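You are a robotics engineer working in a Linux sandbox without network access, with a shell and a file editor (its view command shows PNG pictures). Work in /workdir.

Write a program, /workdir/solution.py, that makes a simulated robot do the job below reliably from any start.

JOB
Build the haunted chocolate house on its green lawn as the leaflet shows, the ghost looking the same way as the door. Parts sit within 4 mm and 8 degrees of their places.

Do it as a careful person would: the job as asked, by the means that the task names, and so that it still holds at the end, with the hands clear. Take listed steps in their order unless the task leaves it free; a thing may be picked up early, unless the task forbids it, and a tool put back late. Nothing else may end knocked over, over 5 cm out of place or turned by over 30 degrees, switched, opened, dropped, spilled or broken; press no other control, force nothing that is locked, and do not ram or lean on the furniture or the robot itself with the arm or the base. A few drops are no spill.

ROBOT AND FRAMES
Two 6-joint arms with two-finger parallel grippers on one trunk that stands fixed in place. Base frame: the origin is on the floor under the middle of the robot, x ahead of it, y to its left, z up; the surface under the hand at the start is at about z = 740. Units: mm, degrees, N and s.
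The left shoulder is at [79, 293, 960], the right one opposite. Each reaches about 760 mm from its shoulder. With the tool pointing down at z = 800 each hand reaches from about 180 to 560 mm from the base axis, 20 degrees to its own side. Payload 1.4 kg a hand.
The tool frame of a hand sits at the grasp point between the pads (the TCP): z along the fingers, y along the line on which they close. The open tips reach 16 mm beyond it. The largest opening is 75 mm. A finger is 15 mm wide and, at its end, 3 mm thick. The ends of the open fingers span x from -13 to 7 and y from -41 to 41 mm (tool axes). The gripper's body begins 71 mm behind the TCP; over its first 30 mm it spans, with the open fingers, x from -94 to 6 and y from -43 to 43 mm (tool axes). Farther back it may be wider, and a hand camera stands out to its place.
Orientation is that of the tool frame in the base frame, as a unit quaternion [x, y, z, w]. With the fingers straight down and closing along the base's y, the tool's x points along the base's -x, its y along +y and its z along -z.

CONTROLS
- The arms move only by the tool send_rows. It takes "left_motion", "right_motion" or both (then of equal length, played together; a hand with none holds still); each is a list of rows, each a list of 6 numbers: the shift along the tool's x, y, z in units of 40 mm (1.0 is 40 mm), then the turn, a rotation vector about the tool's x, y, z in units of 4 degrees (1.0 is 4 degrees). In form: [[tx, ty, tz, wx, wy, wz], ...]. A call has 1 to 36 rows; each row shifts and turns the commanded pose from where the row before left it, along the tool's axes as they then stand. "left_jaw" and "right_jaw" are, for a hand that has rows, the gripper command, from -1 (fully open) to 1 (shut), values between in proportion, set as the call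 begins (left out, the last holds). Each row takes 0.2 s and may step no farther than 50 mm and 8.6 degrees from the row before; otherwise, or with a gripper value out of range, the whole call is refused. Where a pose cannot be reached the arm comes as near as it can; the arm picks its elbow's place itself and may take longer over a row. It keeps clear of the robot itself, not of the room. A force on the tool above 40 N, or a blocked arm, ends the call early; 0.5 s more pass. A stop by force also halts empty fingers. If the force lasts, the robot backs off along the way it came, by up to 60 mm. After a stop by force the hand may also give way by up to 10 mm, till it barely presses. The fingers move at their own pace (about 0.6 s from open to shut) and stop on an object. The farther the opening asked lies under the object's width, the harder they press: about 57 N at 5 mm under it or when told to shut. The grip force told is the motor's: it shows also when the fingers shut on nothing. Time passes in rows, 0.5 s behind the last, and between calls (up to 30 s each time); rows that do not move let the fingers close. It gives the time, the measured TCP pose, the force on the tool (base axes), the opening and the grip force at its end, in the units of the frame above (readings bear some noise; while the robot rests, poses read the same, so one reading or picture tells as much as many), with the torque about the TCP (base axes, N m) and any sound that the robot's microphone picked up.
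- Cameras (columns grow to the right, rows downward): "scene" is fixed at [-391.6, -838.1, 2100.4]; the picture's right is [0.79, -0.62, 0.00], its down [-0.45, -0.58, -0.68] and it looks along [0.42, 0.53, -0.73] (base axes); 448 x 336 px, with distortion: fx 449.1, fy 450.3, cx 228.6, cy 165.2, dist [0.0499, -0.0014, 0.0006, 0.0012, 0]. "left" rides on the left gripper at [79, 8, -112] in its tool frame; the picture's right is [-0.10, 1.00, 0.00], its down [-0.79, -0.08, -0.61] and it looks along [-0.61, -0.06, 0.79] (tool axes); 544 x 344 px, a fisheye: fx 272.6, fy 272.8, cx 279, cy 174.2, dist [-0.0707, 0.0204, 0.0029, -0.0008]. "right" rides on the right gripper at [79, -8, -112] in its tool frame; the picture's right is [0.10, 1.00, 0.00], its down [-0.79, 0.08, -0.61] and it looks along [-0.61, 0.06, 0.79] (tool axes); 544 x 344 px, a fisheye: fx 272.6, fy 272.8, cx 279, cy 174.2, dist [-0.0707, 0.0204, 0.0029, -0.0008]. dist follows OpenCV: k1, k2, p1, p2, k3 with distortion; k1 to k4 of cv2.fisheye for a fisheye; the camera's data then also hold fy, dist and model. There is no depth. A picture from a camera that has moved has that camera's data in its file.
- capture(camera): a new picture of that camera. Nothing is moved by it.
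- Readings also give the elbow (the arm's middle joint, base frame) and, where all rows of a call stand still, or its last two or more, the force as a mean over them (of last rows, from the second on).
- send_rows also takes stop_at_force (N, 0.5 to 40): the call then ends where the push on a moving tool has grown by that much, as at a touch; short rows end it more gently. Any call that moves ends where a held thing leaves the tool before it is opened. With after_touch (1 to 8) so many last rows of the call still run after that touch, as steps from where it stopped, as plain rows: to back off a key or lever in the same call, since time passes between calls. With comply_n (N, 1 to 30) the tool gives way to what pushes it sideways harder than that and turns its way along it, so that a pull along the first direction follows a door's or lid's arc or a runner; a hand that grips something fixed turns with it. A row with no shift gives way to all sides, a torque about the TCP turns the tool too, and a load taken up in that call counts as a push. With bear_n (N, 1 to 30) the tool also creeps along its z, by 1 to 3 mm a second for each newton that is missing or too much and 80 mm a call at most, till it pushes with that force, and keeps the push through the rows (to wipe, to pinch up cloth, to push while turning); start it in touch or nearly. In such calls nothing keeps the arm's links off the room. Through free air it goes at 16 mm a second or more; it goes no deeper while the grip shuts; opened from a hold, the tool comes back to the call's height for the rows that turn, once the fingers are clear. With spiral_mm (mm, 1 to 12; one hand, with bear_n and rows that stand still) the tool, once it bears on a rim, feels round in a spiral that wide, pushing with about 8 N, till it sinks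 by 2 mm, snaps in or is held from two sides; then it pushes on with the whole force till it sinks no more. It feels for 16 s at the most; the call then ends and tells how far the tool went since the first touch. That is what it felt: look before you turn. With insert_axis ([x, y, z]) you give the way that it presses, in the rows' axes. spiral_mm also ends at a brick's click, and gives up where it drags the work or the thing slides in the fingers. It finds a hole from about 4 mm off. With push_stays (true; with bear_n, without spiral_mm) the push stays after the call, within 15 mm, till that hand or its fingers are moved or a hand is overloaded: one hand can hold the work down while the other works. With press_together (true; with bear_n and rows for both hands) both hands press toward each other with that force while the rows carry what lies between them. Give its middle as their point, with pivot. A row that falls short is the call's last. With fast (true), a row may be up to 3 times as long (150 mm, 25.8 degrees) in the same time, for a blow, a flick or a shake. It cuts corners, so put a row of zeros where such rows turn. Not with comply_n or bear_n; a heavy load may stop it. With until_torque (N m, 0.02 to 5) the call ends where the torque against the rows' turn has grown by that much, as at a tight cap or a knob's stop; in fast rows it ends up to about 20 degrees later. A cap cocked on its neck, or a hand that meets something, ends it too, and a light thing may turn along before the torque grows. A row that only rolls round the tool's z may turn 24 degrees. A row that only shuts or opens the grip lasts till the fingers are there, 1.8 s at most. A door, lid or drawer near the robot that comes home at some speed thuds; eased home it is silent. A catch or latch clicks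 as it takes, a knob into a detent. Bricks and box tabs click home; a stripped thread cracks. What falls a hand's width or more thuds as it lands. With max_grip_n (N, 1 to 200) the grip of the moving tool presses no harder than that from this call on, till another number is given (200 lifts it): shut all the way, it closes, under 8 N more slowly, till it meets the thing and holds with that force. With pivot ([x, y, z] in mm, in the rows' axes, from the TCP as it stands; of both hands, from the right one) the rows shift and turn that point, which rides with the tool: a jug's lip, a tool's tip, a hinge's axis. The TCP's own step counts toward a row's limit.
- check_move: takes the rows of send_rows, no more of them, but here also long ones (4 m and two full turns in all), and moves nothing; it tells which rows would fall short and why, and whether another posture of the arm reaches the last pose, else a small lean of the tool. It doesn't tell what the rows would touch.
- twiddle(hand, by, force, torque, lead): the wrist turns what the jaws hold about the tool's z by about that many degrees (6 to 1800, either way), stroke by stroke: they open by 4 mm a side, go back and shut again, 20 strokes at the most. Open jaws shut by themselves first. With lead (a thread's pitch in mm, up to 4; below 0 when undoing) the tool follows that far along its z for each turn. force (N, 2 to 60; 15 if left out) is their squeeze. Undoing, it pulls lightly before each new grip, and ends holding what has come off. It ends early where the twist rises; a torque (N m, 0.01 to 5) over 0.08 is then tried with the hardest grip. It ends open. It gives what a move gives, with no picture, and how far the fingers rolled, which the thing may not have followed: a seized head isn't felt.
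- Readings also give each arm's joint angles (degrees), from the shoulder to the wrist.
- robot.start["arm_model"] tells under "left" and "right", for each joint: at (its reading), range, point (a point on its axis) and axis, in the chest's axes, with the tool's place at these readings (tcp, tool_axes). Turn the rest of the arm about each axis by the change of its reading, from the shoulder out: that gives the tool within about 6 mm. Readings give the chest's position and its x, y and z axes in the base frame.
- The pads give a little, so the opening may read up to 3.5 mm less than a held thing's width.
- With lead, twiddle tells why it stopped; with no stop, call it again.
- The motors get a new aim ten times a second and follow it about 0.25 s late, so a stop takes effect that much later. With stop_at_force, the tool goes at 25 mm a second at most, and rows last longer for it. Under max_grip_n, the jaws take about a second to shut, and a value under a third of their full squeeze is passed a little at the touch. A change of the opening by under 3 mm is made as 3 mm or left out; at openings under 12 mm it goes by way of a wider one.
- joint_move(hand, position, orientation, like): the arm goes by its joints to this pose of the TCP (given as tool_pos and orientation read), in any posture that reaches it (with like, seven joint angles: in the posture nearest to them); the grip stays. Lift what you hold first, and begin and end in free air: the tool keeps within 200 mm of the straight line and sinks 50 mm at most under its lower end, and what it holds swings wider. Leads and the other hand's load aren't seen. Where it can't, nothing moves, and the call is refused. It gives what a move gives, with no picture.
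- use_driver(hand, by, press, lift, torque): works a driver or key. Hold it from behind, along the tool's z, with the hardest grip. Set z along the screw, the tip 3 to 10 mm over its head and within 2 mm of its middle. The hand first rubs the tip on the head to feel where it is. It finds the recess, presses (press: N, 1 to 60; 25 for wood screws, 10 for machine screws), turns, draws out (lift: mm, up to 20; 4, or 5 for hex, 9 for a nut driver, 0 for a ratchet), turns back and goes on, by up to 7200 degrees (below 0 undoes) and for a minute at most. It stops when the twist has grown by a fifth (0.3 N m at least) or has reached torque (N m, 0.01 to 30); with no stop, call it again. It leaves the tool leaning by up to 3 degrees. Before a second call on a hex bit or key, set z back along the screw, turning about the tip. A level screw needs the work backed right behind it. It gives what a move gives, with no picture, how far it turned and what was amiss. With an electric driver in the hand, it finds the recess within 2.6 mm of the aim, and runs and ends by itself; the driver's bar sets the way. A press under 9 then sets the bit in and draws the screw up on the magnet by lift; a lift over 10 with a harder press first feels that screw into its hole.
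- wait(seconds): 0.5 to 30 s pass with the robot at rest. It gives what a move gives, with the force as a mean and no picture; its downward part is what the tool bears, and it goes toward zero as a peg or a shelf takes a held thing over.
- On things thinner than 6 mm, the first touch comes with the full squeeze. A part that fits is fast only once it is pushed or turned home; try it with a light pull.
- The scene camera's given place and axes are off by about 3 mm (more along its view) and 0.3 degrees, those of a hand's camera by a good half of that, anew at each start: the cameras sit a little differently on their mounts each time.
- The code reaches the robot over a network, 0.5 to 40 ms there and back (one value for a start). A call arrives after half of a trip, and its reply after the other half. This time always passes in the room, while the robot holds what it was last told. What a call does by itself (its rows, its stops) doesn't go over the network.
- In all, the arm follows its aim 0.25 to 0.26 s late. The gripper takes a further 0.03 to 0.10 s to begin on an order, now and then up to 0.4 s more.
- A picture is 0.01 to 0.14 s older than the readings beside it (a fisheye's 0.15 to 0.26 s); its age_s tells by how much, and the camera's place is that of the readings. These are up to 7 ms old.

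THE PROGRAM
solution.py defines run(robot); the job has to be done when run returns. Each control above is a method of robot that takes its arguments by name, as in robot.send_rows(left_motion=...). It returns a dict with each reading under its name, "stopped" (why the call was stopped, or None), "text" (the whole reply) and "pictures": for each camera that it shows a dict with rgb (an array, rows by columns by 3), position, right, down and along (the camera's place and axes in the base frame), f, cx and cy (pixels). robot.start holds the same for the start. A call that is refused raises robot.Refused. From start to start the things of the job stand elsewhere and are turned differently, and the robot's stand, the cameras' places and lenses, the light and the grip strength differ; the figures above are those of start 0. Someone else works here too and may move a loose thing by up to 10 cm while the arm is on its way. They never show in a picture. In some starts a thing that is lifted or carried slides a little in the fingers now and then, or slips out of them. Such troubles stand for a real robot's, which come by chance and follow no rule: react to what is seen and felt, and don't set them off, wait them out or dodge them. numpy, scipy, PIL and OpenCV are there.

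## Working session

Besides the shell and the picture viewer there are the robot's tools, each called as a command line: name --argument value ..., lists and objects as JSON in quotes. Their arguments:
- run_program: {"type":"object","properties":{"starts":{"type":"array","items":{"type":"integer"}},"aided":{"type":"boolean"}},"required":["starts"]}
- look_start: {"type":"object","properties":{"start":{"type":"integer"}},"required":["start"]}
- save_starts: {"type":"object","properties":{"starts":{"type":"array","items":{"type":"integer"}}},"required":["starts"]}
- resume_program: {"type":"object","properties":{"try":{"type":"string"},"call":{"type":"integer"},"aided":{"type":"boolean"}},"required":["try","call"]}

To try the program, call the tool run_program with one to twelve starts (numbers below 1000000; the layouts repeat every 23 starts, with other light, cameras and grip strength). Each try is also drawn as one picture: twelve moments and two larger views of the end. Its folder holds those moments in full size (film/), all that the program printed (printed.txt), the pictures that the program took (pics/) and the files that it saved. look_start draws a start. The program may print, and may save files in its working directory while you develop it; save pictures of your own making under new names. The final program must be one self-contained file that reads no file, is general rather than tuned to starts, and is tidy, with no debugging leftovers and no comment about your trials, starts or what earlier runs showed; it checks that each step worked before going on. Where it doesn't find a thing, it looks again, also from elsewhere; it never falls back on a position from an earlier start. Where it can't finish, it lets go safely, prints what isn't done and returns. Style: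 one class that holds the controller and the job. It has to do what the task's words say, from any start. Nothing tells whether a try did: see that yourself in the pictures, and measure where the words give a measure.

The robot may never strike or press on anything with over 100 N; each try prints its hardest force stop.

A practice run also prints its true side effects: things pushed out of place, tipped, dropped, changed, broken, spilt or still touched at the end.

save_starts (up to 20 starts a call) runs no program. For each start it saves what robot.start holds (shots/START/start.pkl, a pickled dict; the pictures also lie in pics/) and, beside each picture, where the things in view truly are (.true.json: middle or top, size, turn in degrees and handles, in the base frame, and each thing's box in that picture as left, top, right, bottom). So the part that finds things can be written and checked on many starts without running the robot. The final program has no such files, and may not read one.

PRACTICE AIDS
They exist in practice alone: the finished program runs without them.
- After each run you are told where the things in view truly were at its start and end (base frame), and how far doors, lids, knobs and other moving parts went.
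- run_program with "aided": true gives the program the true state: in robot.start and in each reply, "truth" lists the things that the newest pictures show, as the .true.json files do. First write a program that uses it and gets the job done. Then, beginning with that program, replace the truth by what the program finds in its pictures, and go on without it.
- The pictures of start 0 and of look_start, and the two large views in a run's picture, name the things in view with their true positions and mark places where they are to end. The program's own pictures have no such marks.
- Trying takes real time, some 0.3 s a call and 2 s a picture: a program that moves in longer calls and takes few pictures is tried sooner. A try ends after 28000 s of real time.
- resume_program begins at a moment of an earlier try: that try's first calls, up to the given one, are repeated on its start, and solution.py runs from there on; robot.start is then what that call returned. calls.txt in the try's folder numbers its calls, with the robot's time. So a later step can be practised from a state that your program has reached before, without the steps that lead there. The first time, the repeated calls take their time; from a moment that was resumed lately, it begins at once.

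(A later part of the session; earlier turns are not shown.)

```bash
cd /workdir; cat src/p1.py src/p2.py
```

```text
"""Builds the haunted chocolate house on its lawn.

The hand cameras match outlines of the parts' models to their pictures. One Kalman filter
keeps the places of all things together with the errors of both arms, so that a held part
and its hole are known relative to each other. Units: mm, degrees, N.
"""
import functools
import itertools
from types import SimpleNamespace as Record

import cv2
import numpy as np
from scipy import ndimage
from scipy.interpolate import BPoly
from scipy.spatial import ConvexHull
from scipy.spatial.transform import Rotation

# ---------------------------------------------------------------- poses

X, Y, Z = range(3)
TABLE, OPEN = 740.0, 75.0
DOWN = np.diag([-1.0, 1.0, -1.0, 1.0])


def turn(axis, degrees):
    angle = np.radians(degrees)
    pose = np.tile(np.eye(4), np.shape(angle) + (1, 1))
    i, j = (axis + 1) % 3, (axis + 2) % 3
    pose[..., i, i] = pose[..., j, j] = np.cos(angle)
    pose[..., j, i] = np.sin(angle)
    pose[..., i, j] = -np.sin(angle)
    return pose


def shift(x=0.0, y=0.0, z=0.0):
    pose = np.eye(4)
    pose[:3, 3] = x, y, z
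    return pose


def as_pose(step):
    """The pose made by a shift and a rotation vector (six numbers)."""
    pose = shift(*step[:3])
    pose[:3, :3] = Rotation.from_rotvec(step[3:], degrees=True).as_matrix()
    return pose


def as_step(pose):
    return np.r_[pose[:3, 3], Rotation.from_matrix(pose[:3, :3]).as_rotvec(degrees=True)]


def between(start, end):
    """The end pose in the start pose's frame."""
    return np.linalg.inv(start) @ end


def apply(pose, points):
    return points @ np.swapaxes(pose[..., :3, :3], -1, -2) + pose[..., None, :3, 3]


def adjoint(pose):
    """Carries a small step from a pose's own frame into the frame that it is given in."""
    matrix = np.zeros((6, 6))
    matrix[:3, :3] = matrix[3:, 3:] = pose[:3, :3]
    matrix[:3, 3:] = np.radians(np.cross(pose[:3, 3], pose[:3, :3].T).T)
    return matrix


def length(vectors):
    return np.linalg.norm(vectors, axis=-1)


def unit(vectors):
    return vectors / (length(vectors)[..., None] + 1e-12)


# ---------------------------------------------------------------- arms

SIDE = {'left': 1.0, 'right': -1.0}
OTHER = {'left': 'right', 'right': 'left'}
LOWER = np.array([-148.0, -88.0, 24.0, -88.0, 2.0, -118.0])
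UPPER = np.array([173.0, 118.0, 175.0, 88.0, 178.0, 118.0])
JOINT_AXES = (Z, Y, Y, Y, X, Z)
UPPER_ARM, FOREARM, WRIST = 264.0, (245.0, 60.0), 74.0
WRIST_TO_TOOL = shift(-44.0, 0.0, -166.3) @ DOWN
CAMERA_PLACE = np.array([79.0, 7.7, -112.4])


def joint_signs(hand):
    return np.array([-SIDE[hand], 1, 1, 1, SIDE[hand], SIDE[hand]])


def arm_frames(hand, joints):
    """The frames of the six joints and of the tool."""
    angles = (np.asarray(joints) - [0, 0, 90, 90, 90, 0]) * joint_signs(hand)
    links = (shift(60, 300 * SIDE[hand], 960), shift(20), shift(z=UPPER_ARM),
             shift(FOREARM[0], 0, FOREARM[1]), shift(z=-WRIST), np.eye(4))
    frames = [np.eye(4)]
    for k, (link, axis) in enumerate(zip(links, JOINT_AXES)):
        frames.append(frames[-1] @ link @ turn(axis, angles[..., k]))
    return frames[1:] + [frames[-1] @ WRIST_TO_TOOL]


def arm_joints(hand, tool):
    """The joint angles for tool poses, elbow up; NaN beyond reach."""
    side = SIDE[hand]
    wrist = tool @ np.linalg.inv(WRIST_TO_TOOL)
    x, y, z = np.moveaxis(wrist[..., :3, 3] - [60, 300 * side, 960], -1, 0)
    heading = np.degrees(np.arctan2(y, x))
    local = turn(Z, -heading) @ wrist
    swing = np.degrees(np.arcsin(np.clip(-local[..., 1, 2], -1, 1)))
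    pitch = np.arctan2(local[..., 0, 2], local[..., 2, 2])
    roll = np.degrees(np.arctan2(local[..., 1, 0], local[..., 1, 1]))
    out, up = np.hypot(x, y) - 20 + WRIST * np.sin(pitch), z + WRIST * np.cos(pitch)
    a, b, c = UPPER_ARM, np.hypot(*FOREARM), np.hypot(out, up)
    with np.errstate(invalid='ignore'):
        shoulder = np.degrees(np.arctan2(out, up) - np.arccos((a * a + c * c - b * b) / (2 * a * c)))
        elbow = np.degrees(np.arccos((c * c - a * a - b * b) / (2 * a * b)) + np.arctan2(*FOREARM[::-1]))
    return np.stack([-side * heading, shoulder, elbow, np.degrees(pitch) - shoulder - elbow + 180,
                     90 + side * swing, side * roll], -1)


def joint_room(joints):
    """Degrees left to the nearest joint limit; negative beyond reach. A stretched arm bends its wrist less far."""
    wrist = 74 + 0.21 * joints[..., 2] - joints[..., 3]
    return np.nan_to_num(np.minimum(np.minimum(joints - LOWER, UPPER - joints).min(-1), wrist), nan=-99.0)


# ---------------------------------------------------------------- pictures

# A shade is a brightness, red over green and blue over green, as logarithms less the table's.
# Each colour runs from its shade in the dark to its shade in the light, with a spread about that line.
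COLOURS = {
    'table': ((-0.70, 0.04, -0.03), (0.08, -0.01, 0.01), (0.12, 0.025, 0.04)),
    'wood': ((-1.05, 0.14, -0.15), (-0.15, 0.05, 0.04), (0.15, 0.03, 0.06)),
    'green': ((-1.25, -0.70, -0.20), (-0.40, -0.60, 0.02), (0.17, 0.075, 0.06)),
    'moss': ((-1.90, -0.65, -0.25), (-1.20, -0.72, -0.20), (0.25, 0.14, 0.14)),
    'hole': ((-1.65, -0.62, -0.16), (-0.55, -0.16, 0.27), (0.42, 0.10, 0.09)),
    'grey': ((-1.40, 0.05, -0.04), (-0.10, -0.21, 0.33), (0.36, 0.045, 0.055)),
    'brown': ((-1.90, 0.30, -0.25), (-0.70, 0.06, 0.20), (0.22, 0.07, 0.13)),
    'yellow': ((-1.60, 0.18, -1.00), (-0.55, 0.06, -1.05), (0.20, 0.06, 0.24)),
    'orange': ((-1.30, 0.56, -1.05), (-0.18, 0.36, -0.22), (0.18, 0.05, 0.15)),
    'purple': ((-0.92, 0.23, 0.88), (-0.22, 0.02, 0.70), (0.20, 0.06, 0.16)),
    'cream': ((-0.55, -0.01, 0.03), (0.32, -0.14, 0.23), (0.14, 0.025, 0.035)),
    'paper': ((-0.15, -0.15, 0.27), (0.35, -0.17, 0.30), (0.12, 0.025, 0.035)),
    'black': ((-1.70, -0.08, 0.18), (-0.85, -0.16, 0.31), (0.20, 0.045, 0.08)),
}
COLOUR = {name: index for index, name in enumerate(COLOURS)}
DARK, LIGHT, BLUR = np.array(list(COLOURS.values()), np.float32).transpose(1, 0, 2)
COLOUR_VOLUME = BLUR.prod(1) * (1 + length((LIGHT - DARK) / BLUR) / 2.5)
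TO_SHADES = np.array([[1 / 3, 1, 0], [1 / 3, -1, -1], [1 / 3, 0, 1]], np.float32)
LAWN_TINT = np.array([0, -0.22, -0.03], np.float32)
CONTRAST = np.array([0.25, 0.07, 0.10], np.float32)


def shades(rgb):
    return np.log(rgb + 6.0) @ TO_SHADES


def likeness(shade, colour):
    """From 1 for a colour's own shades down to 0 far from them."""
    offset, run = (shade - DARK[colour]) / BLUR[colour], (LIGHT[colour] - DARK[colour]) / BLUR[colour]
    share = (np.einsum('...k,...k', offset, run) / (run * run).sum(-1)).clip(0, 1)
    offset = offset - share[..., None] * run
    return 1 / (1 + np.einsum('...k,...k', offset, offset) / 12)


def bend(lens, angle):
    k, square = lens['dist'], angle * angle
    return 1 + square * (k[0] + square * (k[1] + square * (k[2] + square * k[3])))


def to_pixels(lens, points):
    radius = np.hypot(points[..., 0], points[..., 1]) + 1e-9
    angle = np.minimum(np.arctan2(radius, points[..., 2]), 1.6)
    scale = (angle * bend(lens, angle) / radius)[..., None]
    return points[..., :2] * scale * (lens['f'], lens['fy']) + (lens['cx'], lens['cy'])


def to_rays(lens, pixels):
    flat = (pixels - (lens['cx'], lens['cy'])) / (lens['f'], lens['fy'])
    angle = radius = length(flat)
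    for _ in range(4):
        angle = radius / bend(lens, angle)
    return np.concatenate([unit(flat) * np.sin(angle)[..., None], np.cos(angle)[..., None]], -1)


def sample(image, pixels):
    """An image's values at a table of pixels."""
    return cv2.remap(image, pixels.astype(np.float32), None, cv2.INTER_LINEAR, borderMode=cv2.BORDER_REPLICATE)


# ---------------------------------------------------------------- models of the things

def box(xs, ys, zs):
    return np.array(list(itertools.product(xs, ys, zs)), float)


def plate(outline, front=-4.0, back=4.0, x=0.0):
    """An upright plate from the right half of its outline (x, z)."""
    return np.array([(x + side * u, y, z) for u, z in outline for side in (-1, 1) for y in (front, back)], float)


def lathe(profile, x=0.0, y=0.0, sides=20):
    """A round body from its profile (radius, z)."""
    angles = np.arange(sides) * 2 * np.pi / sides
    grow = 1 + (np.pi / sides) ** 2 / 3
    return np.array([(x + r * grow * np.cos(a), y + r * grow * np.sin(a), z) for r, z in profile for a in angles])


def arc(radius, z, angles=(0, 22.5, 45, 67.5, 90), height=None):
    return [(radius * np.cos(a), z + (height or radius) * np.sin(a)) for a in np.radians(angles)]


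def model(*bodies, marks=()):
    """Joins convex bodies and flat marks on them, each given as (corners, colour)."""
    planes, firsts, edges, faces, owners = [], [], [], [], []
    pieces = list(bodies) + list(marks)
    for index, (corners, _) in enumerate(pieces):
        hull = ConvexHull(corners)
        own, face = np.unique(np.round(hull.equations, 5), axis=0, return_inverse=True)
        face = face.ravel() + len(planes)
        firsts.append(len(planes))
        planes.extend(own)
        for i, k in itertools.product(range(len(face)), range(3)):
            if face[i] < face[hull.neighbors[i, k]]:
                edges.append(corners[np.delete(hull.simplices[i], k)])
                faces.append((face[i], face[hull.neighbors[i, k]]))
                owners.append(index)
    corners = np.vstack([corners for corners, _ in bodies])
    middle = (corners.min(0) + corners.max(0)) / 2
    planes, edges, faces = np.array(planes), np.array(edges), np.array(faces)
    across = length(np.abs(edges[:, 1] - edges[:, 0]) - [0, 8, 0]) < 0.01
    centred = np.c_[planes[:, :3], planes @ np.r_[middle, 1]].astype(np.float32)
    return Record(walls=np.split(centred, firsts[1:])[:len(bodies)], half=(corners.max(0) - middle).astype(np.float32),
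                  planes=planes, firsts=firsts, edges=edges, faces=faces, owners=np.array(owners),
                  sharp=across & (planes[faces, :3].prod(1).sum(1) < 0.85), thin=np.ptp(corners, axis=0).argmin(),
                  colours=np.array([COLOUR[colour] for _, colour in pieces]), bodies=len(bodies), pieces=pieces,
                  corners=corners, middle=middle, radius=length(corners - middle).max())


def slot(x, y, size_x, size_y, top):
    return box((x - size_x / 2, x + size_x / 2), (y - size_y / 2, y + size_y / 2), (top - 0.1, top + 0.02)), 'hole'


def socket(x, y, radius):
    return lathe([(radius, 15.9), (radius, 16.02)], x, y), 'hole'


def window(x, sill, top):
    return plate([(9.2, sill)] + arc(9.2, top - 9), -4.9, 4.9, x), 'yellow'


def gripper_bodies(gap, grow=0.0):
    """The gripper's body and its fingers in the tool frame, the two tips last, grown on their outer sides."""
    sections = ((-68, -95, 10, 24), (-49, -95, 9, 19), (-38, -62, 9, 14), (-15, -36, 8, 6), (16 + grow, -8, 7, 3))
    bodies = [box((-95, 6 + 4 * grow), (-43 - grow, 43 + grow), (-106, -70 + 3 * grow))]
    for pair, side in itertools.product(zip(sections, sections[1:]), (-1, 1)):
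        bodies.append(np.vstack([box((back, front + grow), side * (gap / 2 + np.array([0, thick + grow])), [z])
                                 for z, back, front, thick in pair]))
    return bodies


def dark(bodies):
    return model(*[(body, 'black') for body in bodies])


@functools.lru_cache(maxsize=None)
def gripper(gap):
    return dark(gripper_bodies(gap, 2.0))


def tab(half_width, colour='brown'):
    return plate([(half_width, 0), (half_width, 10)]), colour


def peg(radius, colour, height=10.0):
    return lathe([(radius, 0), (radius, height)]), colour


def roof_slope(side):
    outline = [(0, 58.7), (0, 65.5), (68, 3.7), (64.6, 0)]
    return np.array([(side * x, y, z) for x, z in outline for y in (-56, 56)], float), 'purple'


GABLE = (plate([(55, 9.5), (55, 68), (0, 118)]), 'brown'), tab(40)
MODELS = {
    'lawn': model(
        (box((-140, 140), (-100, 100), (0, 6)), 'grey'), (box((-125, 125), (-85, 85), (6, 15.98)), 'moss'),
        marks=[(box((-125, 125), (-85, 85), (15.9, 16)), 'green'),
               slot(-25, 63, 81, 9, 16), slot(-25, -19, 81, 9, 16), slot(-76, 22, 9, 53, 16), slot(26, 22, 9, 53, 16),
               slot(-96, -60, 27, 9, 16), slot(-54, -60, 27, 9, 16),
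               socket(88, -48, 14.5), socket(28, -56, 11.5), socket(80, 32, 20.5)]),
    'block': model((box((-65, 65), (-115, 115), (0, 18)), 'wood')),
    'leaflet': model((np.vstack([plate([(210, 0)], -96.5, -94), plate([(210, 265)], 94, 96.5)]), 'paper')),
    'side wall': model((plate([(36, 9.5), (36, 64)]), 'brown'), tab(26),
                       marks=[window(-16, 25, 52), window(16, 25, 52)]),
    'moon gable': model(*GABLE, marks=[(plate(arc(20, 64, range(-90, 91, 18)), -4.6, 4.6), 'cream')]),
    'door gable': model(*GABLE, marks=[window(-35.5, 31, 56), window(35.5, 31, 56), window(0, 69, 92),
                                       (plate([(14, 11)] + arc(14, 38), -6.6, -4), 'orange')]),
    'tombstone': model((plate([(15, 9.5)] + arc(15, 29)), 'grey'), tab(13, 'grey')),
    'roof': model(roof_slope(-1), roof_slope(1), (box((-9.6, 9.6), (-9.6, 9.6), (59, 91.8)), 'brown')),
    'tower': model((lathe([(19.9, 0), (19.9, 118)]), 'brown')),
    'spire': model((lathe([(22.8, 9), (22.8, 19), (1.6, 64.5)]), 'purple'), peg(13.5, 'purple', 9)),
    'ghost': model((lathe([(16.8, 9.5), (15, 20)]), 'cream'),
                   (lathe([(15, 20)] + arc(13.6, 43, height=15)), 'cream'), peg(14, 'cream')),
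    'pumpkin': model((lathe([(13.8, 10), (16.7, 14), (18.7, 19)] + arc(19.5, 25, range(0, 81, 20), 17.5)), 'orange'),
                     peg(11, 'orange'), (lathe([(2.3, 39), (2.3, 46)], sides=8), 'green')),
    'fingertips': dark([tip - [0.7, 0, 1.5] for tip in gripper_bodies(OPEN)[-2:]]),
}


def first_hits(shape, pose, rays):
    """How far rays from the origin run till they meet a model at a pose, and the piece that they meet."""
    depth, piece = np.full(len(rays), np.inf), np.zeros(len(rays), int)
    middle = apply(pose, shape.middle)[0]
    near = np.flatnonzero(length(middle - np.maximum(rays @ middle, 0)[:, None] * rays) < shape.radius + 1)
    if len(near):
        normals = shape.planes[:, :3] @ pose[:3, :3].T
        rate = rays[near] @ normals.T + 1e-12
        reach = (normals @ pose[:3, 3] - shape.planes[:, 3]) / rate
        enter = np.maximum.reduceat(np.where(rate < 0, reach, 0.0), shape.firsts, axis=1)
        leave = np.minimum.reduceat(np.where(rate > 0, reach, np.inf), shape.firsts, axis=1)
        enter[enter >= leave] = np.inf
        depth[near], piece[near] = enter.min(1), enter.argmin(1)
    return depth, piece


def contour(shape, pose, lens, spacing=4.0):
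    """Points on the outlines of a model's pieces and on a plate's corners, with their pixels and outward normals."""
    eye = np.linalg.inv(pose)[:, 3]
    sight = unit(eye[:3] - shape.edges.mean(1))
    slant = (shape.planes[shape.faces, :3] * sight[:, None]).sum(-1)
    crease = shape.sharp & (slant > 0.08).all(1)
    glancing = ((np.abs(shape.planes[shape.faces, Y]) > 0.999) & (slant > 0.01) & (slant < 0.14)).any(1)
< truncated lines 336-770 >
..., points=points, pixels=pixels, normals=normals, inner=inner, depth=depth)
        line = self.select(line, framed)
        probes = line.pixels + np.array([-2.0, 0.7, 2.5])[:, None, None] * line.normals
        depth, colour, owner = (values.reshape(3, -1) for values in self.cast(view, to_rays(view.lens, probes.reshape(-1, 2))))
        line.outer = np.where(colour[2] == COLOUR['wood'], -1, colour[2])
        own = (owner[0] == line.owner) & (colour[0] == line.inner)
        free = ((colour[1:] != line.inner) & ((depth[1:] > line.depth - 3) | (owner[1:] == line.owner))).all(0)
        free = np.where(line.crease, (owner[2] == line.owner) & (np.abs(depth[1] - line.depth) < 3), free)
        alike = (line.inner == COLOUR['grey']) & (line.outer == COLOUR['hole'])
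        return self.select(line, own & free & ~alike & (colour[1] == colour[2]) & (colour[2] != COLOUR['black']))

    @staticmethod
    def select(line, chosen):
        return Record(**{name: values[chosen] for name, values in vars(line).items()})

    def members(self, view, line):
        """For each thing on an outline: the thing, its points' places in the outline, its pose and its error rates."""
        for number in np.unique(line.owner):
            thing = self.things[number]
            yield (thing, line.owner == number, *self.relative(view.arm.camera, thing))

    def align(self, view, line):
        """Searches the likely errors, the most telling first, for those that lay an outline on its colours.

        Returns them with the match (up to 1).
        """
        line = self.select(line, np.unique(np.linspace(0, len(line.owner) - 1, 120).astype(int)))
        rates = np.zeros((len(line.owner), 2, len(self.covariance)))
        for _, own, pose, errors in self.members(view, line):
            rates[own] = pixel_rates(view.lens, pose, line.points[own]) @ errors
        across = (rates * line.normals[..., None]).sum(1)
        sizes, shapes = np.linalg.eigh(across @ self.covariance @ across.T)
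        sizes, shapes = np.sqrt(np.maximum(sizes[:-7:-1], 1e-9)), shapes[:, :-7:-1]
        modes = self.covariance @ across.T @ shapes / sizes
        moves, sizes = rates @ modes, sizes / np.sqrt(len(shapes))
        hollow = line.inner == COLOUR['hole']
        colour, normals = np.where(hollow, line.outer, line.inner), np.where(hollow[:, None], -line.normals, line.normals)
        height, width = view.rgb.shape[:2]

        def match(amounts, apart):
            pixels = line.pixels + np.einsum('pak,nk->npa', moves, amounts)
            total = 0
            for offset in (-apart, -apart / 2, apart / 2, apart):
                column, row = np.moveaxis(np.rint(pixels + offset * normals).astype(int), -1, 0)
                total = total - np.sign(offset) * view.odds[colour, row.clip(0, height - 1), column.clip(0, width - 1)]
            return total.mean(1) / 2 - 0.006 * (amounts ** 2).sum(1)

        amounts = np.zeros(len(sizes))
        rough = float(np.clip(1.5 * sizes[2], 3, 10))
        for pair, apart, span in (([0, 1], rough, 3.3), ([2, 3], rough, 3.0), ([0, 1], 4, 1.0), ([4, 5], 3, 3.0),
                                  ([2, 3], 3, 1.0), ([0, 1], 3, 0.3)):
            counts = np.minimum(span * sizes[pair] / (apart / 3), 22).astype(int)
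            trials = np.tile(amounts, ((2 * counts + 1).prod(), 1))
            trials[:, pair] += list(itertools.product(*(np.linspace(-span, span, 2 * n + 1) * (n > 0) for n in counts)))
            amounts = trials[match(trials, apart).argmax()]
        return modes @ amounts, match(amounts[None], 3)[0]

    def fit(self, view, things):
        """Updates everything with the edges of these things. Returns the share of their outline that was met."""
        for thing in things:
            thing.support, thing.shown = 0.0, 0
        line = self.outline(view, things)
        if len(line.owner) < 10:
            return 0.0
        errors, _ = self.align(view, line)
        self.correct(errors)
        size = len(errors)
        for reach in (6, 3, 2):
            line = self.outline(view, things)
            if len(line.owner) < 10:
                return 0.0
            misses, quality = find_edges(view, line.pixels, line.normals, line.inner, line.outer, reach)
            members = []
            for thing, own, pose, rates in self.members(view, line):
                across = (pixel_rates(view.lens, pose, line.points[own]) * line.normals[own, :, None]).sum(1)
                nearer = across[:, :3] @ (np.linalg.inv(pose)[:3, 3] - thing.shape.middle) * (thing.kind not in TRAYS)
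                members.append((thing, own, across, rates, np.c_[across, np.ones(len(across)), nearer] * OUTLINE_ERROR))
            left, change = misses.copy(), np.zeros(size)
            for tolerance in (reach / 2, reach / 3, reach / 5):
                weights = np.where(quality > 0.08, quality, 0) / (1 + (left / tolerance) ** 2) ** 2 / 0.35 ** 2
                information, pull = np.zeros((size, size)), np.zeros(size)
                for _, own, across, rates, biases in members:
                    weighted, common = across.T * weights[own], biases.T * weights[own]
                    weighted -= weighted @ biases @ np.linalg.solve(np.eye(len(common)) + common @ biases, common)
                    information += rates.T @ weighted @ across @ rates
                    pull += rates.T @ weighted @ misses[own]
                after = np.linalg.solve(np.eye(size) + self.covariance @ information, self.covariance)
                change = after @ (pull + information @ errors) - errors
                for _, own, across, rates, _ in members:
                    left[own] = misses[own] - across @ rates @ change
            self.correct(change)
            errors = errors + change
        self.covariance = (after + after.T) / 2
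        met = (quality > 0.12) & (np.abs(left) < 1.0)
        for thing, own, *_ in members:
            thing.support, thing.shown = met[own].mean(), own.sum()
        view.fits = getattr(view, 'fits', []) + [(line, misses, quality, left)]
        return met.mean()

    def try_fit(self, view, thing, enough):
        """Fits a thing and all that it carries; keeps the result only if enough of the outline is met."""
        memory = self.remember()
        support = self.fit(view, self.family(thing))
        if support < enough:
            self.restore(memory)
        return support

    def calibrate(self, view):
        """Finds how the camera sits on its hand from the open fingertips in its picture."""
        without_tips = Record(**dict(vars(view), screens=[(dark(gripper_bodies(OPEN, 2.0)[:-2]), view.screens[0][1])]))
        self.reset(self.tips, view.arm.tool, np.eye(4), spread(0.7, 0.2, 0.7, 0.3, 0.3, 0.3))
        self.try_fit(without_tips, self.tips, 0.5)
        self.reset(self.tips, None, None, 0.0)

    def read_face(self, view, ghost):
        """Adds up, for every way that the ghost may look, how dark the places of its eyes and mouth are."""
        pose = between(self.place(view.arm.camera), self.place(ghost))
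        spots = apply(turn(Z, FACINGS), FACE)
        outward = unit(spots * [1, 1, 0]) @ pose[:3, :3].T
        seen = apply(pose, spots)
        depth, _, owner = self.cast(view, unit(seen).reshape(-1, 3))
        facing = -(unit(seen) * outward).sum(-1)
        weight = np.clip(4 * facing - 0.6, 0, 1) * (owner == ghost.number).reshape(facing.shape)
        bright = cv2.GaussianBlur(shades(view.rgb)[..., 0], (0, 0), max(0.5, 350 / length(pose[:3, 3])))
        above, centre, below = (sample(bright, to_pixels(view.lens, apply(pose, spots + [0, 0, z]))) for z in (5.5, 0, -5.5))
        weight *= self.framed(view, to_pixels(view.lens, seen))
        ghost.face += (weight * (np.clip(np.minimum(above, below) - centre, 0, 0.8) - 0.04)).sum(1)

    def candidates(self, thing, views):
        """Poses on the table at which the thing's colours show in these views, the best first."""
        members = [(member.shape, between(self.place(thing), self.place(member))) for member in self.family(thing)]
        inside = np.vstack([apply(pose, (corners + corners.mean(0)) / 2) for shape, pose in members
                            for corners, colour in shape.pieces[:shape.bodies] if colour != 'wood'])
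        corners = np.vstack([apply(pose, shape.corners) for shape, pose in members])
        colours = sorted({colour for shape, _ in members for colour in shape.colours} - {COLOUR['wood']})
        thing.pose = None
        maps = []
        for view in views:
            self.follow(view.arm, view.joints)
            rows, columns = np.mgrid[1:view.rgb.shape[0]:3, 1:view.rgb.shape[1]:3]
            pixels = np.c_[columns.ravel(), rows.ravel()]
            _, colour, _ = self.cast(view, to_rays(view.lens, pixels))
            bare = ((colour < 0) & (length(pixels - (view.lens['cx'], view.lens['cy'])) < 268)).reshape(rows.shape)
            odds = cv2.blur(view.odds[colours].sum(0), (3, 3))[rows, columns]
            maps.append((np.linalg.inv(self.place(view.arm.camera)), view.lens, np.pad(np.dstack([odds * bare, bare]),
                                                                                       ((1, 1), (1, 1), (0, 0)))))
        found = []
        for rest in RESTS.get(thing.kind, [np.eye(4)]):
            inner, outer = apply(rest, inside), apply(rest, corners)
            inner = inner[np.linspace(0, len(inner) - 1, 16).astype(int)]
            outer = outer[(outer @ AROUND.T).argmax(0)]
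            outer = outer * [1, 1, 0] + [0, 0, inner[:, 2].mean()] + AROUND * (8 + 0.2 * (outer * AROUND).sum(1))[:, None]
            stride = 0.22 * np.ptp(outer[:, :2], axis=0).min() if thing.kind in ROUND else 0.12 * np.ptp(outer[:, :2], axis=0).min()
            area = LEAFLET_AREA if thing is self.leaflet else WORK_AREA
            grid = np.stack(np.meshgrid(np.arange(*area[0], stride), np.arange(*area[1], stride), TABLE), -1).reshape(-1, 3)
            for yaw in self.yaws(thing, rest, 30):
                points = (grid[:, None] + apply(turn(Z, yaw), np.vstack([inner, outer]))).astype(np.float32)
                total = sum(sample(image.astype(np.float32), (to_pixels(lens, apply(camera.astype(np.float32), points)) + 2) / 3)
                            for camera, lens, image in maps)
                within, without = total[:, :len(inner)].sum(1), total[:, len(inner):].sum(1)
                score = within[:, 0] / (within[:, 1] + 0.3 * len(inner)) - without[:, 0] / (without[:, 1] + 1)
                found += [(score[k], shift(*grid[k]) @ turn(Z, yaw), rest, stride) for k in np.argsort(-score)[:40]]
        best = []
        for score, stand, rest, stride in sorted(found, key=lambda entry: -entry[0]):
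            if score > 0.08 and all(length((stand - other)[:3, 3]) > 3 * stride or rest is not other_rest
                                    for other, other_rest, _ in best):
                best.append((stand, rest, stride))
        return best[:4]

    def yaws(self, thing, rest, step):
        if thing is self.leaflet:
            return np.arange(-120, -59, step)
        upright = rest[2, 2] > 0.99
        return np.arange(0, 1 if thing.kind in ROUND and upright else 180 if thing.kind == 'roof' and upright else 360, step)

    def suppose(self, thing, stand, rest, stride):
        """Puts a thing on the table in the mind, about a stride from where it may be."""
        spin = 0 if thing.kind in ROUND and rest[2, 2] > 0.99 else 7
        carry = adjoint(np.linalg.inv(rest))
        self.reset(thing, None, stand @ rest, carry @ spread(stride, stride, 0.3, 0.1, 0.1, spin) @ carry.T)
        thing.face = np.zeros(len(FACINGS))

    def seek(self, thing, views):
        """Finds a thing on the table in these views. It stays unknown unless its outline is met well."""
        thing.parent, thing.pose = None, np.eye(4)
        guesses = self.candidates(thing, views)
        blank, best = self.remember(), (0.0, None)
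        for stand, rest, stride in guesses:
            self.suppose(thing, stand, rest, stride)
            sizes = []
            for view in views:
                self.follow(view.arm, view.joints)
                sizes.append(len(self.outline(view, self.family(thing)).owner))
            ranked = [views[k] for k in np.argsort(sizes)[::-1] if sizes[k] >= 12]
            if not ranked:
                continue
            self.follow(ranked[0].arm, ranked[0].joints)
            matches = []
            for yaw in self.yaws(thing, rest, 15):
                self.suppose(thing, shift(*stand[:3, 3]) @ turn(Z, yaw), rest, stride)
                line = self.outline(ranked[0], self.family(thing), spacing=7.0)
                if len(line.owner) >= 6:
                    errors, match = self.align(ranked[0], line)
                    matches.append((match, thing.pose @ as_pose(errors[thing.span] * [1, 1, 0, 0, 0, 1]) if rest[2, 2] > 0.99
                                    else thing.pose))
            for _, pose in sorted(matches, key=lambda entry: -entry[0])[:3]:
                self.suppose(thing, pose @ np.linalg.inv(rest), rest, stride)
                met = shown = 0
                for view in ranked[:5]:
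                    self.follow(view.arm, view.joints)
                    support = self.try_fit(view, thing, 0.55)
                    count = sum(member.shown for member in self.family(thing))
                    met, shown = met + support * count, shown + count
                if met / (shown + 8) > best[0]:
                    best = met / (shown + 8), self.remember()
                self.restore(blank)
            self.restore(blank)
            if best[0] > 0.7:
                break
        thing.trust = best[0]
        if best[0] > 0.5:
            self.restore(best[1])
            thing.missed = False
        else:
            self.restore(blank)
        self.take_readings(self.reply)
        return thing.pose is not None

    def find_edge(self, views):
        """Finds where the table begins: before that the pictures show something else, or nothing."""
        xs = np.arange(WORK_AREA[0][0], 400, 3.0)
        grid = np.stack(np.meshgrid(xs, np.arange(-400, 501, 10.0), TABLE), -1)[:, :, 0]
        votes = np.full(grid.shape[:2], -0.02)
        for view in views:
            self.follow(view.arm, view.joints)
            rays = unit(apply(np.linalg.inv(self.place(view.arm.camera)), grid))
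            pixels = to_pixels(view.lens, rays)
            bare = self.framed(view, pixels) & (self.cast(view, rays.reshape(-1, 3))[1] < 0).reshape(votes.shape)
            votes += bare * (sample(view.odds[COLOUR['table']], pixels) - 0.3)
        self.take_readings(self.reply)
        feet = [apply(thing.pose, thing.shape.corners)[:, 0].min() for thing in self.things
                if thing.parent is None and thing.pose is not None]
        self.edge = min(xs[np.cumsum(votes.sum(0)).argmin()] + 3, *feet)
```

```bash
cd /workdir; sed -n 330,460p src/p1.py
```

```text
    """Points on the outlines of a model's pieces and on a plate's corners, with their pixels and outward normals."""
    eye = np.linalg.inv(pose)[:, 3]
    sight = unit(eye[:3] - shape.edges.mean(1))
    slant = (shape.planes[shape.faces, :3] * sight[:, None]).sum(-1)
    crease = shape.sharp & (slant > 0.08).all(1)
    glancing = ((np.abs(shape.planes[shape.faces, Y]) > 0.999) & (slant > 0.01) & (slant < 0.14)).any(1)
    glancing |= (shape.owners >= shape.bodies) & (np.abs(sight[:, shape.thin]) < 0.25)
    shown = np.flatnonzero(((slant.prod(1) < 0) | crease) & ~glancing)
    ends = to_pixels(lens, apply(pose, shape.edges[shown]))
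    counts = np.minimum(length(ends[:, 1] - ends[:, 0]) / spacing * np.where(shape.sharp[shown], 2, 1), 60)
    counts = np.diff(np.floor(np.r_[0.5, 0.5 + np.cumsum(counts)])).astype(int)
    edge = np.repeat(shown, counts)
    share = (np.arange(len(edge)) - np.repeat(np.cumsum(counts) - counts, counts) + 0.5) / np.repeat(counts, counts)
    share = np.where(shape.sharp[edge], 0.12 + 0.76 * share, share)
    along = shape.edges[edge, 1] - shape.edges[edge, 0]
    points = shape.edges[edge, 0] + share[:, None] * along
    outward = unit(shape.planes[shape.faces[edge], :3].sum(1))
    pixels, ahead, outside = to_pixels(lens, apply(pose, np.stack([points, points + 0.05 * unit(along),
                                                                   points + 0.05 * outward])))
    normals = unit(ahead - pixels)[:, ::-1] * [1, -1]
    normals *= np.where(((outside - pixels) * normals).sum(1) < 0, -1, 1)[:, None]
    return points, pixels, normals, shape.owners[edge], crease[edge]


def pixel_rates(lens, pose, points):
    """How the points' pixels move with a small step of their frame: points by 2 by 6."""
    moved = np.stack([pose @ as_pose(step) for step in 0.02 * np.eye(6)])
    return (to_pixels(lens, apply(moved, points)) - to_pixels(lens, apply(pose, points))).transpose(1, 2, 0) / 0.02


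def find_edges(view, pixels, normals, inner, outer, reach):
    """Searches along the normals for the step from the inner to the outer colour (-1: any other).

    Returns how far out it lies and how well it shows, from 0 to 1.
    """
    offsets = np.arange(-reach - 2, reach + 2.1, 0.5)
    line = pixels[:, None] + offsets[:, None] * normals[:, None]
    across = (normals[:, ::-1] * [1, -1])[:, None]
    rgb = sum(sample(view.rgb, line + side * across) for side in (-1, 0, 1)) / 3
    shade = shades(rgb) - view.table
    inside, outside = shade[:, :-8], shade[:, 8:]
    step = (shade[:, 2:-6] - shade[:, 6:-2]) / CONTRAST
    fits_inside, fits_outside = (np.max([likeness(side - share * LAWN_TINT, colour[:, None]) for share in (0, 1, 2)], 0)
                                 for side, colour in ((inside, inner), (outside, outer)))
    fits_outside = np.where(outer[:, None] >= 0, fits_outside ** 2, 1 - 0.8 * likeness(outside, inner[:, None]) ** 3)
    strength = np.maximum((step * unit((inside - outside) / CONTRAST)).sum(-1), 0)
    peak = np.zeros(strength.shape, bool)
    peak[:, 1:-1] = (strength[:, 1:-1] >= strength[:, :-2]) & (strength[:, 1:-1] > strength[:, 2:])
    quality = peak * fits_inside ** 2 * fits_outside * strength ** 2 / (strength ** 2 + 1.0)
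    best = (quality * np.exp(-0.4 * (offsets[4:-4] / reach) ** 2)).argmax(1)
    rows = np.arange(len(best))
    window = rgb[rows[:, None], best[:, None] + np.arange(9)]
    direction = (step[rows, best] / CONTRAST) @ TO_SHADES.T / (window.mean(1) + 6)
    slope = np.maximum(-np.diff((window * direction[:, None]).sum(-1)), 0) ** 2 + 1e-12
    return offsets[best + 4] + slope @ np.arange(-1.75, 2, 0.5) / slope.sum(1), quality[rows, best]


# ---------------------------------------------------------------- clearances

def skin(corners, spacing):
    """Points all over a convex body, on its edges first."""
    shape = dark([corners])
    points = [np.linspace(a, b, int(2 * length(b - a) / spacing) + 2) for a, b in shape.edges]
    for a, b, c in corners[ConvexHull(corners).simplices]:
        count = int(2 * max(length(b - a), length(c - a)) / spacing) + 1
        points.append(a + np.array([(i, j) for i in range(count) for j in range(count - i)]) @ [b - a, c - a] / count)
    points = np.vstack(points)
    return np.vstack([corners, points[np.unique(points // spacing, axis=0, return_index=True)[1]]])


def hand_balls():
    """Balls that cover the shut hand: middle, radius, and which way each goes as the fingers open."""
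    balls = [(-44, 0, z, 30, 0) for z in (-120, -150, -180)] + [(x, 0, -126, 12, 0) for x in (0, 20, 40, 60)]
    balls += [(*corner, 11, 0) for corner in box((77, 93), (-13, 13), (-130, -115))]
    for index, body in enumerate(gripper_bodies(0.0)):
        side = np.sign(body[:, 1].mean()) if index else 0
        balls += [(*point, 0, side) for point in skin(body, 7 if body[:, 2].max() > 0 else 12)]
    return np.array(balls)


HAND = hand_balls()
HAND_BACK = HAND[HAND[:, 3] > 0]
SKINS = {kind: np.vstack([skin(corners, 10) for corners, _ in shape.pieces[:shape.bodies]])
         for kind, shape in MODELS.items() if kind != 'leaflet'}
ROBOT_SLAB = dark([box((-80, 165), (-440, 440), (795, 868))])
LEAFLET_SPACE = dark([np.vstack([plate([(250, 0)], -100, 130), plate([(250, 270)], 92, 130)])])
UNSEEN_SPACE = dark([box((150, 900), (-700, 800), (TABLE, 875))])
# From the table's near edge: the drop before it, and the back corners, which hold other people's things.
DROP = dark([box((-400, 0), (-700, 800), (TABLE - 200, TABLE + 200))])
BACK_CORNERS = dark([box((495, 800), (-800, -385), (TABLE, 835)), box((500, 800), (560, 900), (TABLE, 905))])
# The upper arm, the forearm, the wrist and the back of the hand, by the numbers of their frames.
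LINKS = {1: dark([box((-50, 50), (-55, 55), (-40, 300))]), 2: dark([box((-45, 290), (-50, 50), (-45, 105))]),
         3: dark([box((-45, 80), (-45, 45), (-120, 40))]),
         6: dark([box((-78, -10), (-34, 34), (-215, -100)), box((-10, 105), (-26, 26), (-145, -105))])}
UNSEEN_LEAFLET = dark([box((640, 1000), (-700, 800), (TABLE, 1010))])
WORK_AREA = (150, 800), (-470, 640)
FAR, NO_LOAD = 70.0, np.zeros((0, 3))


def distances(obstacles, points):
    """How far points lie from the nearest obstacle (a model with its pose), up to FAR."""
    columns = np.ascontiguousarray(points.reshape(-1, 3).T, np.float32)
    nearest = np.full(columns.shape[1], FAR, np.float32)
    low, high = columns.min(1), columns.max(1)
    for shape, pose in obstacles:
        middle = apply(pose, shape.middle)[0]
        if length(middle - middle.clip(low, high)) < shape.radius + FAR:
            local = pose[:3, :3].T.astype(np.float32) @ (columns - middle[:, None].astype(np.float32))
            near = np.flatnonzero((np.abs(local) < shape.half[:, None] + FAR).all(0))
            local = local[:, near]
            for planes in shape.walls:
                nearest[near] = np.minimum(nearest[near], (planes[:, :3] @ local + planes[:, 3:]).max(0))
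    return nearest.reshape(points.shape[:-1])


def hand_room(tools, gap, obstacles, load=NO_LOAD):
    """The room that the table and the obstacles leave about a hand and its load at each of these poses."""
    points = apply(tools, np.vstack([HAND[:, :3] + HAND[:, 4:] * [0, gap / 2, 0], load]))
    room = np.minimum(distances(obstacles, points), points[..., 2] - TABLE)
    return (room - np.r_[HAND[:, 3], np.zeros(len(load))]).min(-1)


def rim(shape):
    """Points about 15 mm apart round a model's foot."""
    x, y, _ = shape.corners.max(0)
    corners = np.array([(x, y, 0), (-x, y, 0), (-x, -y, 0), (x, -y, 0), (x, y, 0)])
    return np.vstack([np.linspace(a, b, int(length(b - a) / 15) + 2)[1:] for a, b in zip(corners, corners[1:])])
```

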